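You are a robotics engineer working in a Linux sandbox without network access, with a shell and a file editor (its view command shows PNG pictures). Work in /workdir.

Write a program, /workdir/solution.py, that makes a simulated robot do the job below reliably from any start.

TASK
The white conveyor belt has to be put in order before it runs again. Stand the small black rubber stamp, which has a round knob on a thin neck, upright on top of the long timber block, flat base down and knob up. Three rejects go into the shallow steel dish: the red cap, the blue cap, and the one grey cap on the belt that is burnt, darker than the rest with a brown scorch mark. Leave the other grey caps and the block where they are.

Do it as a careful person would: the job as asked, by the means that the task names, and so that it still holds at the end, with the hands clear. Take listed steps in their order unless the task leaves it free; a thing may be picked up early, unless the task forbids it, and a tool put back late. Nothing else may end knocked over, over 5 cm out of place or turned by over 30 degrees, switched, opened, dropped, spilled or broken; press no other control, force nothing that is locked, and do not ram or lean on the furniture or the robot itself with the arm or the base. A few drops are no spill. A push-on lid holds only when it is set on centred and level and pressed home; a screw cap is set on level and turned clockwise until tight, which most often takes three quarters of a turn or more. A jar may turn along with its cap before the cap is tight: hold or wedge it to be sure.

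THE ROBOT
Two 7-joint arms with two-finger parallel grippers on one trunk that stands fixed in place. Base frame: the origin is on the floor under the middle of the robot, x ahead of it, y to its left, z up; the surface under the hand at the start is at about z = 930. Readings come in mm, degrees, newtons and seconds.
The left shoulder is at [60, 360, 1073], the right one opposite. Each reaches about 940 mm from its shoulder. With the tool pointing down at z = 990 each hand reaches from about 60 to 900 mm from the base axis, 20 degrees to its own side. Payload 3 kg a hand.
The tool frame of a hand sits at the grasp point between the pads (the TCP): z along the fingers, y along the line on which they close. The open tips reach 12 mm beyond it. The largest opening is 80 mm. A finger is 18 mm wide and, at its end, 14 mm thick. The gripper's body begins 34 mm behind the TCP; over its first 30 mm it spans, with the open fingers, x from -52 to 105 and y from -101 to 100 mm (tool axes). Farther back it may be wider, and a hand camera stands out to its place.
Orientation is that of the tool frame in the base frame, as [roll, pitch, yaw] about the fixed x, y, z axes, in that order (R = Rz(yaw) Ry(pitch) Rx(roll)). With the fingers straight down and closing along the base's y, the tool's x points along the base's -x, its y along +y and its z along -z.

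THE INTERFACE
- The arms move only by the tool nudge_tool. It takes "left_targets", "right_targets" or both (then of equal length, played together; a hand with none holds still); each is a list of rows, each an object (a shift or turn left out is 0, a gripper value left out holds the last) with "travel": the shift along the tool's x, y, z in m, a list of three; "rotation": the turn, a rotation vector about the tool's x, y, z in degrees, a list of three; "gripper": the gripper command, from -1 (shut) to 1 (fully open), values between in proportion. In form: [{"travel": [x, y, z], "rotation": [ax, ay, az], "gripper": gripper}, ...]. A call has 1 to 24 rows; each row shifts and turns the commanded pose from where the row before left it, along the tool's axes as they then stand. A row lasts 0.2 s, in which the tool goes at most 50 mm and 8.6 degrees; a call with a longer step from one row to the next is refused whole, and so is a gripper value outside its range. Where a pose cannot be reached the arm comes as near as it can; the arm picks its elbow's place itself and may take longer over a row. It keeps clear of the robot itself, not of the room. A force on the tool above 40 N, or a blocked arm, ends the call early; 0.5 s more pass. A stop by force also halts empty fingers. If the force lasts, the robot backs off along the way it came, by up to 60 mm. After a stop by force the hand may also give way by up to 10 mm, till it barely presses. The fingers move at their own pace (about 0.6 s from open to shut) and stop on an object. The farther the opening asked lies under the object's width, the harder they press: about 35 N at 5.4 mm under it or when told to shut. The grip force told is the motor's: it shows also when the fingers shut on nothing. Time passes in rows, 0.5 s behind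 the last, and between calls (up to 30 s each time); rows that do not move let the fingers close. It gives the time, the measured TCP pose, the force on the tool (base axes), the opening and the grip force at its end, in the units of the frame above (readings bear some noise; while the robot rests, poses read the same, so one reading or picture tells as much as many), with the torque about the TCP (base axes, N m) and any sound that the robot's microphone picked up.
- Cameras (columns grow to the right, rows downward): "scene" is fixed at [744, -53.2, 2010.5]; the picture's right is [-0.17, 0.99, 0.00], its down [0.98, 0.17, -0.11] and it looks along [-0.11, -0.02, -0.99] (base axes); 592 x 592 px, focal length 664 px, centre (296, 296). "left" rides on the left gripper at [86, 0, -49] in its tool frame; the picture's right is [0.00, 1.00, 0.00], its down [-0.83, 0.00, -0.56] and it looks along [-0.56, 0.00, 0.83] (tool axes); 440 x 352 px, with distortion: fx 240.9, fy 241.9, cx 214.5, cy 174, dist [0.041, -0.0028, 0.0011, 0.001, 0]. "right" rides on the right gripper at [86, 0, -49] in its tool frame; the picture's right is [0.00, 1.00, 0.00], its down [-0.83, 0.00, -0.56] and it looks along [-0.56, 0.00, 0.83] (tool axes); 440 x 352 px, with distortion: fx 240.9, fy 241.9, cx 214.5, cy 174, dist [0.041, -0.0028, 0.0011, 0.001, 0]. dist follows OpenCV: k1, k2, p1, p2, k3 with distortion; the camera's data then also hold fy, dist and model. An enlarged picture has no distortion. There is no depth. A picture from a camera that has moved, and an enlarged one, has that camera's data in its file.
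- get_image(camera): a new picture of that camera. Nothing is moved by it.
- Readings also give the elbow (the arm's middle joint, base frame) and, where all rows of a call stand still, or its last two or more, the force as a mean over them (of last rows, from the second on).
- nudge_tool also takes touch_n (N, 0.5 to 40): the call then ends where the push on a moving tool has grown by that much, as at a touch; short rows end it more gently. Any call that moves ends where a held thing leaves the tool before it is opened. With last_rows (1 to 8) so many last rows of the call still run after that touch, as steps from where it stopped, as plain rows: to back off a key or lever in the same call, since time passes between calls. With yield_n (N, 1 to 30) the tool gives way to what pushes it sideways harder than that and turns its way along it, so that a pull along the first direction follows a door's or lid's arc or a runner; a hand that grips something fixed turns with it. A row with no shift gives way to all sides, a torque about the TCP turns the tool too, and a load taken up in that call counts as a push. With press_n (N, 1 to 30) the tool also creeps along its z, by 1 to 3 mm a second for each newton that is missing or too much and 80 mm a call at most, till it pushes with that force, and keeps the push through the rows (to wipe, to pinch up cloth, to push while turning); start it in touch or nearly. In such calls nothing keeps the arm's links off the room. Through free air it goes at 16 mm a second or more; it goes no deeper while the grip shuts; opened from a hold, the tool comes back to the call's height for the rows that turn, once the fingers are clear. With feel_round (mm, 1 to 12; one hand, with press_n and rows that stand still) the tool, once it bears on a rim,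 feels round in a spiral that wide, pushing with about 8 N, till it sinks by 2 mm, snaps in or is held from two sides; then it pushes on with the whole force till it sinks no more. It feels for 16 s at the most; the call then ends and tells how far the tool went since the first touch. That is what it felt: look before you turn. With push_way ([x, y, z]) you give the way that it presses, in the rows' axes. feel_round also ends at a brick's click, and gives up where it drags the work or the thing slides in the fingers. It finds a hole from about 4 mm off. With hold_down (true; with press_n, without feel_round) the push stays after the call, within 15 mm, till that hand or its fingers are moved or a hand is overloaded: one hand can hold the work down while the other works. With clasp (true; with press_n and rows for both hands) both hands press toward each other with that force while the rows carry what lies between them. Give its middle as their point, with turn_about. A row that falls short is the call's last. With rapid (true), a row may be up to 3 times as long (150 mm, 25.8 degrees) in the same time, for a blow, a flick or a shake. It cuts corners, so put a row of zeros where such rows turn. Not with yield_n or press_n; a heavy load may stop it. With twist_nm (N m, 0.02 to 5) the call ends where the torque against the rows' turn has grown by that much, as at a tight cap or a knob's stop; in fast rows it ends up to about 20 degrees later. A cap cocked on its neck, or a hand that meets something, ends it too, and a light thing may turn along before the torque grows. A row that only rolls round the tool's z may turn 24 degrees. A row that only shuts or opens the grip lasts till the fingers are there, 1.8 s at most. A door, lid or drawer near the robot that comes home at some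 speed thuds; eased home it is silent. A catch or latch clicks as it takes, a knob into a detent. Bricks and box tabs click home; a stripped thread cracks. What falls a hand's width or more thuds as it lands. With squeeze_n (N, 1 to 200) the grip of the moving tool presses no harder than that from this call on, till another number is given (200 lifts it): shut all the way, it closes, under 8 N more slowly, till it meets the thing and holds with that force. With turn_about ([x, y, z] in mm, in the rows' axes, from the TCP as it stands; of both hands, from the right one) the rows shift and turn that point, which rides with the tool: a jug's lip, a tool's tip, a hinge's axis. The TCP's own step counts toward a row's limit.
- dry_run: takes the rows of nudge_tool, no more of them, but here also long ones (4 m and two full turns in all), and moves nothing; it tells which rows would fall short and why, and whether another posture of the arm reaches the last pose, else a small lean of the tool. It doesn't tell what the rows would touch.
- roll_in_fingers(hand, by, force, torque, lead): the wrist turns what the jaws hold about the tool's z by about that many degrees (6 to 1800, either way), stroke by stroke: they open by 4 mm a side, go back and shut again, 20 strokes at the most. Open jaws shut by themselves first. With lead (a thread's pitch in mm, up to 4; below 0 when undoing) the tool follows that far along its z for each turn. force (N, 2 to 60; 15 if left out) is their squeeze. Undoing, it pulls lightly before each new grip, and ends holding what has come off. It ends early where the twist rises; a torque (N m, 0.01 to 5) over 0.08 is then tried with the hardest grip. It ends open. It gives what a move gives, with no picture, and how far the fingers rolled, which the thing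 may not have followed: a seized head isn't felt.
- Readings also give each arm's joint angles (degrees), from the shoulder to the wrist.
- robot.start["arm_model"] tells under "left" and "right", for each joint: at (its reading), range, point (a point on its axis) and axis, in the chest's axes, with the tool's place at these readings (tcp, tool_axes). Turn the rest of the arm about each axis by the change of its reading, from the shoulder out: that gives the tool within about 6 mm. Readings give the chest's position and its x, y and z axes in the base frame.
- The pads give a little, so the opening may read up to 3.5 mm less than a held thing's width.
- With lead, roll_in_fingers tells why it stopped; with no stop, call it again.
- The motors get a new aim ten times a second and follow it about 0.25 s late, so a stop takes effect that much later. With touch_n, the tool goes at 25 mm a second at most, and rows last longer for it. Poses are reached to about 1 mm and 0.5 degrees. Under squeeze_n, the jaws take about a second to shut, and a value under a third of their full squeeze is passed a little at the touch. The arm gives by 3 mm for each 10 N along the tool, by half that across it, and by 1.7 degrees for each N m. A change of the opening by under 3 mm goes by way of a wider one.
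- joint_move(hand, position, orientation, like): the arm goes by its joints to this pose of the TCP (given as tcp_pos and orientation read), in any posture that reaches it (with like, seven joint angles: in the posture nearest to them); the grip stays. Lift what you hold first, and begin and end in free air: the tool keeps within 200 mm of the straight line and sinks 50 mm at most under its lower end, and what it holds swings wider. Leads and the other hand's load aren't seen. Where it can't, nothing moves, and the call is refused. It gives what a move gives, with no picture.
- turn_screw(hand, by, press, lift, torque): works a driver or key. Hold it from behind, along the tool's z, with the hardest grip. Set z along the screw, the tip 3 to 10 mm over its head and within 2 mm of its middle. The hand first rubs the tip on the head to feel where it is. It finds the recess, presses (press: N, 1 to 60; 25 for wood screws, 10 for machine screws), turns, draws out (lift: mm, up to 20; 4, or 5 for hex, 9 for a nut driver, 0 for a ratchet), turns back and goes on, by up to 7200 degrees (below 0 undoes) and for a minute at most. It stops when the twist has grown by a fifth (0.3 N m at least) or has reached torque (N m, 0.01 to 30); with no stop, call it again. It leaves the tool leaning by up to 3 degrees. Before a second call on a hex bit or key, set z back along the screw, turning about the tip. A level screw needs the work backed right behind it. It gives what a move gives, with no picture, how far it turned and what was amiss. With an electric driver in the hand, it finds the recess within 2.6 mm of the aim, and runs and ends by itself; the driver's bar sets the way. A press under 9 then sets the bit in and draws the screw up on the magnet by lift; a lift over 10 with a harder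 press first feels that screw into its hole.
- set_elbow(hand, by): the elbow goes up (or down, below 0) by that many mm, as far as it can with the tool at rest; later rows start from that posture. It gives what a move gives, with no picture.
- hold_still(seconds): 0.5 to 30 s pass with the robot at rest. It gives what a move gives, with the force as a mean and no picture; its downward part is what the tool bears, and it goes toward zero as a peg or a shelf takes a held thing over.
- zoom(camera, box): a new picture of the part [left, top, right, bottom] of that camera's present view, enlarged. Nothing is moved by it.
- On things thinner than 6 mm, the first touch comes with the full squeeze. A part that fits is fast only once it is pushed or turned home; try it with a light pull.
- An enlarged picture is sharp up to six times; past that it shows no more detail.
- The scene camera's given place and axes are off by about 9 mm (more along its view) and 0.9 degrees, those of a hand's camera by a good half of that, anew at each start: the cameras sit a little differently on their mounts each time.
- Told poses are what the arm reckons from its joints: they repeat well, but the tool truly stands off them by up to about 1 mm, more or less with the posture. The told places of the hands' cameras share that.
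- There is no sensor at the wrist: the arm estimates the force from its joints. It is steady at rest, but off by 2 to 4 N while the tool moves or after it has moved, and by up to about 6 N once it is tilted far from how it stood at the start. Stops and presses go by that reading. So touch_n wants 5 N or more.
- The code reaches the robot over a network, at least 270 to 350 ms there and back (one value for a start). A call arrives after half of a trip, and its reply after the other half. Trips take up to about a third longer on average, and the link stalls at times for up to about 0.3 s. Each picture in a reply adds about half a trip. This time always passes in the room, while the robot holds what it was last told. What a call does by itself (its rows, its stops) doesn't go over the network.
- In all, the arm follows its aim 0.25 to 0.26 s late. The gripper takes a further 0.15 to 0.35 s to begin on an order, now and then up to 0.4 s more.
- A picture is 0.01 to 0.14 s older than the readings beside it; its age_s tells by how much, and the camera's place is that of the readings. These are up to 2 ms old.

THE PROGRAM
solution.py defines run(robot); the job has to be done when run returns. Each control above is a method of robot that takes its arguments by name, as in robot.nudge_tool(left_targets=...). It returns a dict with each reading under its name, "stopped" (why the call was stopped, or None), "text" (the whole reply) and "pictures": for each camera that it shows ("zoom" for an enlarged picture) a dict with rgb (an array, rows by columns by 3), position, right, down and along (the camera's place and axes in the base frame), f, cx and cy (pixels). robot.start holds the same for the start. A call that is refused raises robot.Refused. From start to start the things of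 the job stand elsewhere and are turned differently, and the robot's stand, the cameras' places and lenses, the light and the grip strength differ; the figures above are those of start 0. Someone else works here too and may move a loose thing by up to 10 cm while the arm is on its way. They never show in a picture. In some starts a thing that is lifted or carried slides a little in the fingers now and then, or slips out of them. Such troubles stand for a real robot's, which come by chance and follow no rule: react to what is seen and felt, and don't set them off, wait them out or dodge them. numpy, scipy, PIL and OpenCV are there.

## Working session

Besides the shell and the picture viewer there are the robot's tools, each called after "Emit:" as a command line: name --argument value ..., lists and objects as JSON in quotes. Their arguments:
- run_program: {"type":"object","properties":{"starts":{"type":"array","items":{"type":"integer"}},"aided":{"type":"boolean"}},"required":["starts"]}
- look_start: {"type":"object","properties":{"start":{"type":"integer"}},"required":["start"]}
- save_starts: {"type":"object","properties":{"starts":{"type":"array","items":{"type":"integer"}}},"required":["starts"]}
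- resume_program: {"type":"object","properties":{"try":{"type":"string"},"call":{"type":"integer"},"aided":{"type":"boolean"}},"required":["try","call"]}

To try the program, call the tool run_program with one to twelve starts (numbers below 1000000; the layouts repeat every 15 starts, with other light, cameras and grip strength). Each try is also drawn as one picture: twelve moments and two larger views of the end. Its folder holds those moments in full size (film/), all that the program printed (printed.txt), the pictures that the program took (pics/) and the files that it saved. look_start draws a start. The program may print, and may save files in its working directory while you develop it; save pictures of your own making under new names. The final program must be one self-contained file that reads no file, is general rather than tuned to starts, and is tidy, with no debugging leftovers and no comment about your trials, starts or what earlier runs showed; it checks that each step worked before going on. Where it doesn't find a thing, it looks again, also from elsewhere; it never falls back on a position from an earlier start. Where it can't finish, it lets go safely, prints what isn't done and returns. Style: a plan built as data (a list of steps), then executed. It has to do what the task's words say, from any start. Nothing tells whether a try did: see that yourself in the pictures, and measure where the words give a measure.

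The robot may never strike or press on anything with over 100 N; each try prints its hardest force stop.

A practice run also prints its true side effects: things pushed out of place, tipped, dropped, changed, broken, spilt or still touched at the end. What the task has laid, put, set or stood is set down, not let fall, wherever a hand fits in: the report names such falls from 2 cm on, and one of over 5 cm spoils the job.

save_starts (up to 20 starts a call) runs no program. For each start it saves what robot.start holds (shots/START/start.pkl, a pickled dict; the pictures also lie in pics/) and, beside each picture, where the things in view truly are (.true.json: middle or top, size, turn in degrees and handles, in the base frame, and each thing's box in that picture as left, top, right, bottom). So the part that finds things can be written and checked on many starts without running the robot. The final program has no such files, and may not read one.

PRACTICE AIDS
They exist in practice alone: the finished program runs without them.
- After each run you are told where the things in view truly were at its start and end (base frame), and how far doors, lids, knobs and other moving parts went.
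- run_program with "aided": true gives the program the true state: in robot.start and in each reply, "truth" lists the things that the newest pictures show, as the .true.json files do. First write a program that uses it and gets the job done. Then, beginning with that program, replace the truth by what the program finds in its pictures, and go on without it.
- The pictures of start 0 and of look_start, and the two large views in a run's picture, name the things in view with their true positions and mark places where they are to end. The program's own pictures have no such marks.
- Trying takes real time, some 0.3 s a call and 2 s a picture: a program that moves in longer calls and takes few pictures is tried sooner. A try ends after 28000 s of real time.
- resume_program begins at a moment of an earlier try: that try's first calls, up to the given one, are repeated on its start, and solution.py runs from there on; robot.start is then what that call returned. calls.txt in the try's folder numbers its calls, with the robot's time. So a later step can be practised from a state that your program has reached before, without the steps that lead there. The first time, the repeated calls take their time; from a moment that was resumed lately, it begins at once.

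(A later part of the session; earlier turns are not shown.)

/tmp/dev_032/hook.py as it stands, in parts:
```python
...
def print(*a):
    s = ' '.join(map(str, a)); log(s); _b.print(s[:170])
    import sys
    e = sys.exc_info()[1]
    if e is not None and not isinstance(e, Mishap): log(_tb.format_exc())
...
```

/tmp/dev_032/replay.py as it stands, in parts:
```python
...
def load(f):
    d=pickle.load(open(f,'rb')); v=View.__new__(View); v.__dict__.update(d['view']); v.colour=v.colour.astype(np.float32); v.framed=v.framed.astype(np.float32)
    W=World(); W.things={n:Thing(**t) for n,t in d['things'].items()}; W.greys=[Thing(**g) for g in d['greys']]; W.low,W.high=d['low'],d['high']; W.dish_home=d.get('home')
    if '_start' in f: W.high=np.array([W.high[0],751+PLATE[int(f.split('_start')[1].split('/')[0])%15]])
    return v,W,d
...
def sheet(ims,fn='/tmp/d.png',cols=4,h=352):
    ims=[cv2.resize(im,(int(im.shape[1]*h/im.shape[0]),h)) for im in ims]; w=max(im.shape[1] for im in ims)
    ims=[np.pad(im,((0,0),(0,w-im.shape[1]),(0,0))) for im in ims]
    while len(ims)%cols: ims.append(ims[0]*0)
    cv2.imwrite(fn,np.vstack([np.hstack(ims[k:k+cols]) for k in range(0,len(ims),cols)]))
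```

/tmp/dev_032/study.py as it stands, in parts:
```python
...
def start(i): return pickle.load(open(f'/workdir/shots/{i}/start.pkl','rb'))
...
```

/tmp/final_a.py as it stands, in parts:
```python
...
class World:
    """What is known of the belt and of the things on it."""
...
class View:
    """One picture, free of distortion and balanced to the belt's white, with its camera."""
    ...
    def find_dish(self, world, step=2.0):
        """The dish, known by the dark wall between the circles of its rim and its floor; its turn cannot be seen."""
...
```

View /workdir/runs/034_start316/film.png

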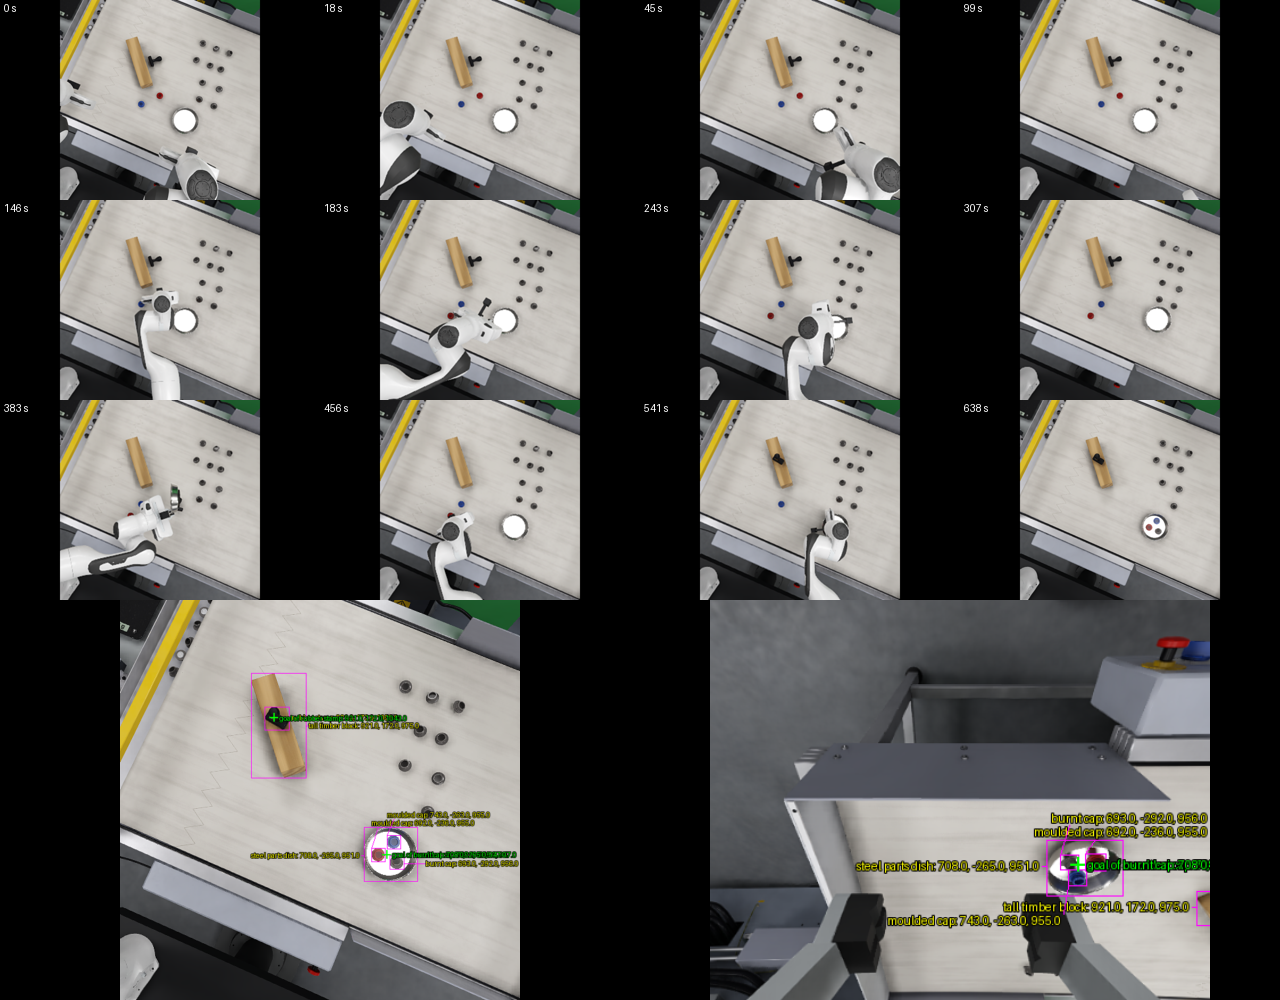

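View /tmp/d2.png

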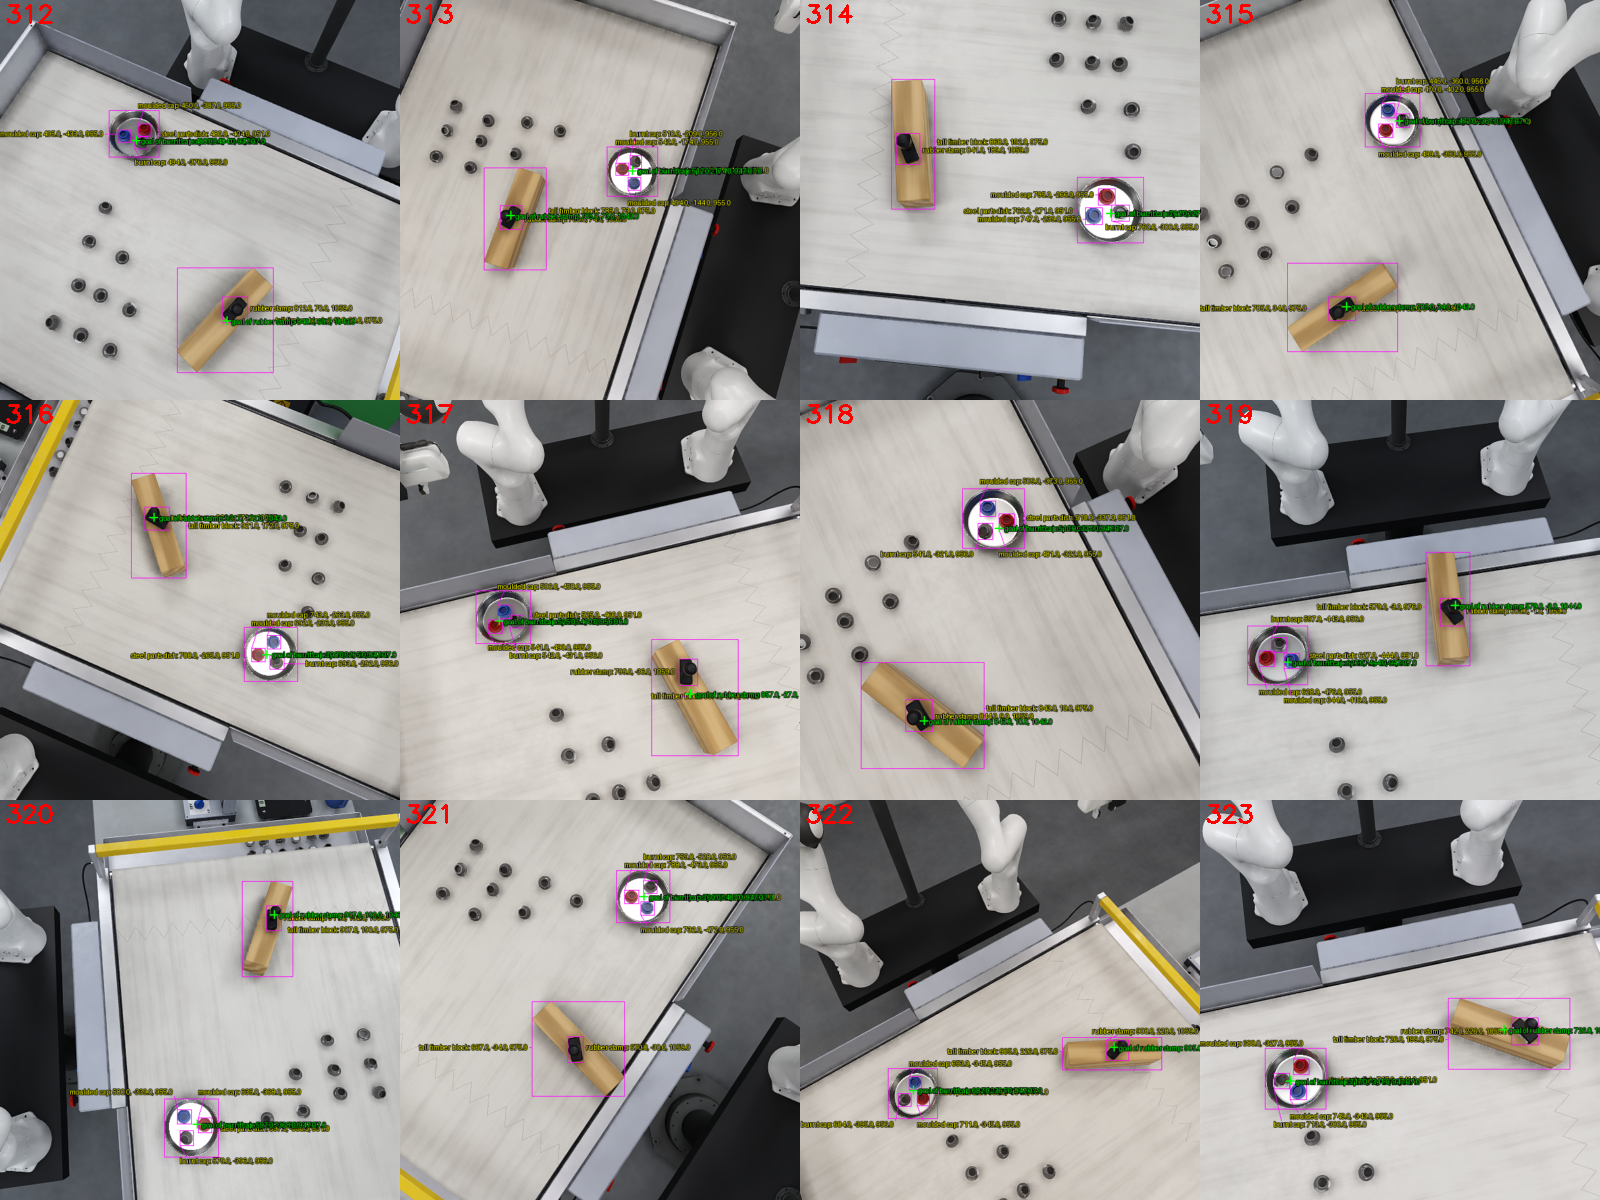

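```bash
cd /workdir/dev; cat > /tmp/a.py <<'E'
from replay import *
import json
from PIL import Image
d='/workdir/runs/034_start316/pics/'
ims=[]
for n in ('057_scene','092_left','108_right','119_left','146_scene','152_left','179_scene','216_scene'):
    j=json.load(open(d+n+'.json')); j['rgb']=np.array(Image.open(d+n+'.png').convert('RGB'))
    try:
        v=View(n.split('_')[1],j,np.zeros(6),np.zeros((0,4)),[])
        W=World(); W.low=np.array([500.,-700]); W.high=np.array([1200.,400])
        print(n,[(t.place,round(t.quality,2)) for t in v.find_dish(W)],np.array(j['position']))
    except Exception as e: print(n,e,j.keys())
    ims.append(j['rgb'][:,:,::-1].copy())
sheet(ims,cols=4)
E
./py /tmp/a.py; sed -n 74,82p ../runs/034_start316/calls.txt; cat ../runs/034_start316/printed.txt
```

```text
057_scene [(array([ 721.1, -206.4,  930. ]), 0.74)] [ 681.8  -68.1 1958.8]
092_left [(array([ 718.4, -204.4,  930. ]), 0.67)] [ 744.6  -72.  1168. ]
108_right [(array([ 705.5, -268.2,  930. ]), 0.86)] [ 743.5 -247.1 1236.5]
119_left [(array([ 706.6, -271.8,  930. ]), 0.67)] [ 717.4 -135.3 1168.3]
146_scene [(array([ 756.4, -267.9,  930. ]), 0.7)] [ 681.8  -68.1 1958.8]
152_left [(array([ 756.6, -267.6,  930. ]), 0.62)] [ 689.7 -145.1 1166.4]
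179_scene [(array([ 711.4, -267.8,  930. ]), 0.69)] [ 681.8  -68.1 1958.8]
216_scene [(array([ 711.4, -267.9,  930. ]), 0.69)] [ 681.8  -68.1 1958.8]
74 185.2 s get_image
75 187.2 s nudge_tool
76 189.2 s nudge_tool
77 191.1 s nudge_tool
78 192.9 s nudge_tool
79 195.1 s nudge_tool
80 196.3 s nudge_tool
81 198.1 s nudge_tool
82 200.8 s joint_move
Trying to stand the stamp on the block: the fingers shut to 0 mm on the dish
All done.
```

View /tmp/d.png

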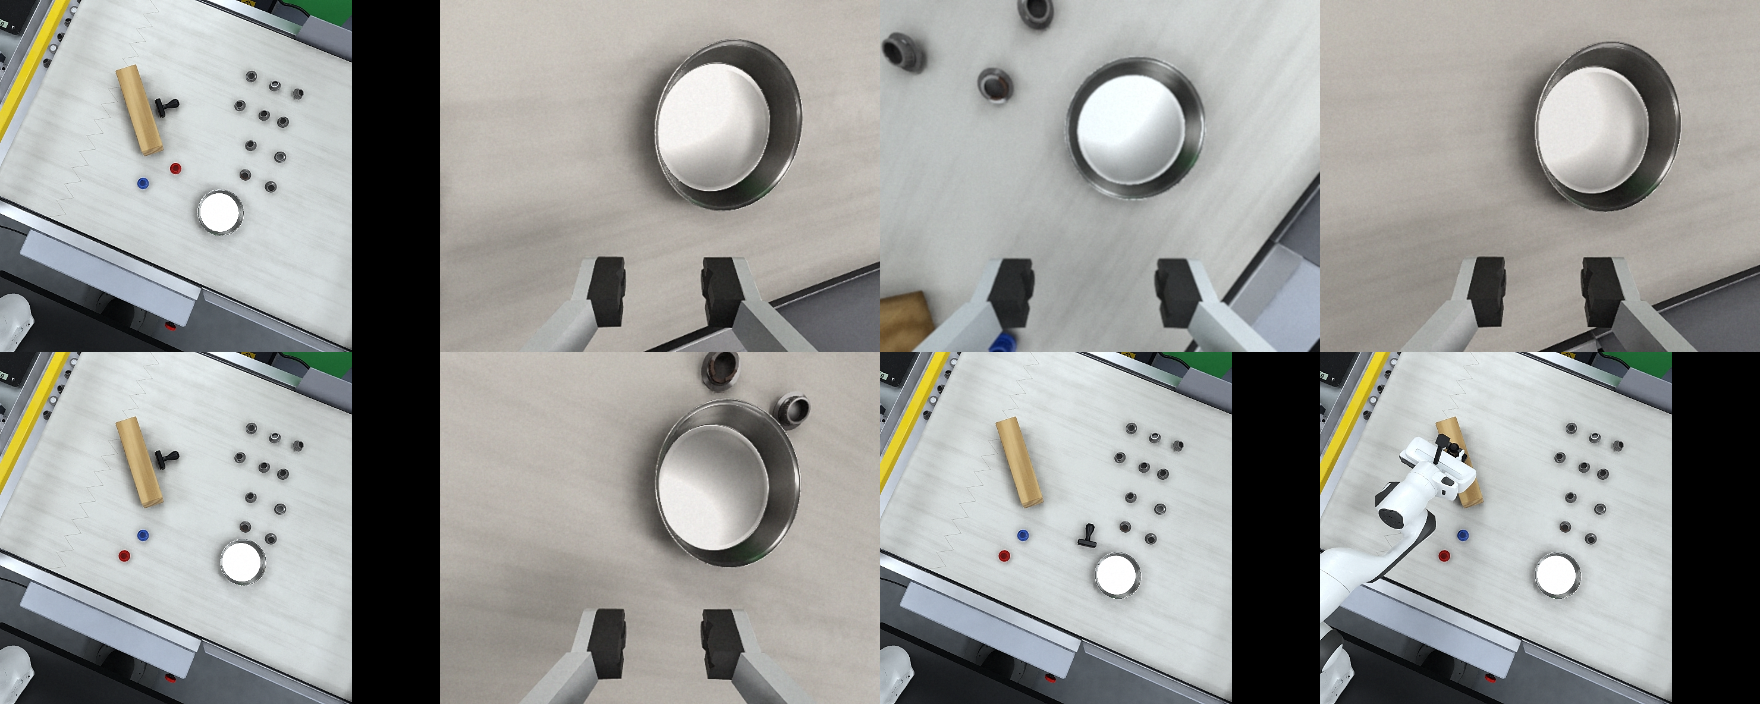

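```bash
cd /workdir; cmp solution.py /tmp/final_a.py && cat > solution.py <<'E'
def run(robot):
    print(robot.start["left_tcp_pos"], robot.start["left_contact_force"], robot.start["stopped"])
    robot.get_image(camera="left")
    robot.get_image(camera="scene")
E
```

```text
(no output)
```

Emit:
resume_program --try "034_start316" --call 75

```text
start 316: the program ran to its end; ended at 188 s after 2 calls; force stops 0; side effects: none; picture: runs/035_start316/film.png
truly, at the start (base frame, mm): rubber stamp middle [985.0, 99.0, 945.0], turned 41.0 degrees; tall timber block middle [921.0, 172.0, 975.0], turned 41.0 degrees; moulded cap middle [796.0, -9.0, 941.0], turned -47.0 degrees; steel parts dish middle [718.0, -200.0, 951.0], turned -9.0 degrees; moulded cap middle [707.0, 72.0, 941.0], turned -71.0 degrees; burnt cap middle [867.0, -233.0, 942.0], turned 150.0 degrees
truly, at the end (base frame, mm): rubber stamp middle [985.0, 99.0, 945.0], turned 41.0 degrees; tall timber block middle [921.0, 172.0, 975.0], turned 41.0 degrees; moulded cap middle [620.0, 102.0, 941.0], turned 33.0 degrees; steel parts dish middle [706.0, -267.0, 951.0], turned -18.0 degrees; moulded cap middle [707.0, 72.0, 941.0], turned -71.0 degrees; burnt cap middle [867.0, -233.0, 942.0], turned 150.0 degrees; moulded cap middle [863.0, -327.0, 942.0], turned 170.0 degrees; moulded cap middle [969.0, -212.0, 942.0], turned 85.0 degrees; moulded cap middle [970.0, -319.0, 942.0], turned 125.0 degrees; moulded cap middle [1083.0, -127.0, 942.0], turned 110.0 degrees; moulded cap middle [1085.0, -216.0, 942.0], turned 95.0 degrees; moulded cap middle [1087.0, -284.0, 942.0], turned 105.0 degrees; belt direction switch middle [318.0, -120.0, 820.0], turned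 to 0.0 degrees (shut 0.0, open 90.0); conveyor emergency stop middle [301.0, -202.0, 870.0], slid to 0.0 (shut 0.0, open 8.0)
truly, parts that move: conveyor emergency stop slides from 0 (shut) to 8 (open) mm: 0 at the start, 0 to 0 on the way, 0 at the end; belt direction switch turns from 0 (shut) to 90 (open) degrees: 0 at the start, 0 to 0 on the way, 0 at the end
[718.3, -120.6, 996.3] [1.3, 0.4, 0.1] None
```

```bash
cd /workdir; cp /tmp/final_a.py solution.py; md5sum solution.py; cmp solution.py runs/034_start323/solution.py && echo same-as-tried; ls -d runs/035*; ls runs/035*/pics | tail -6
```

```text
d6dc7cd065efd84cb6bdef7149582cb8  solution.py
same-as-tried
runs/035_start316
095_left.json
095_left.png
096_scene.json
096_scene.png
```

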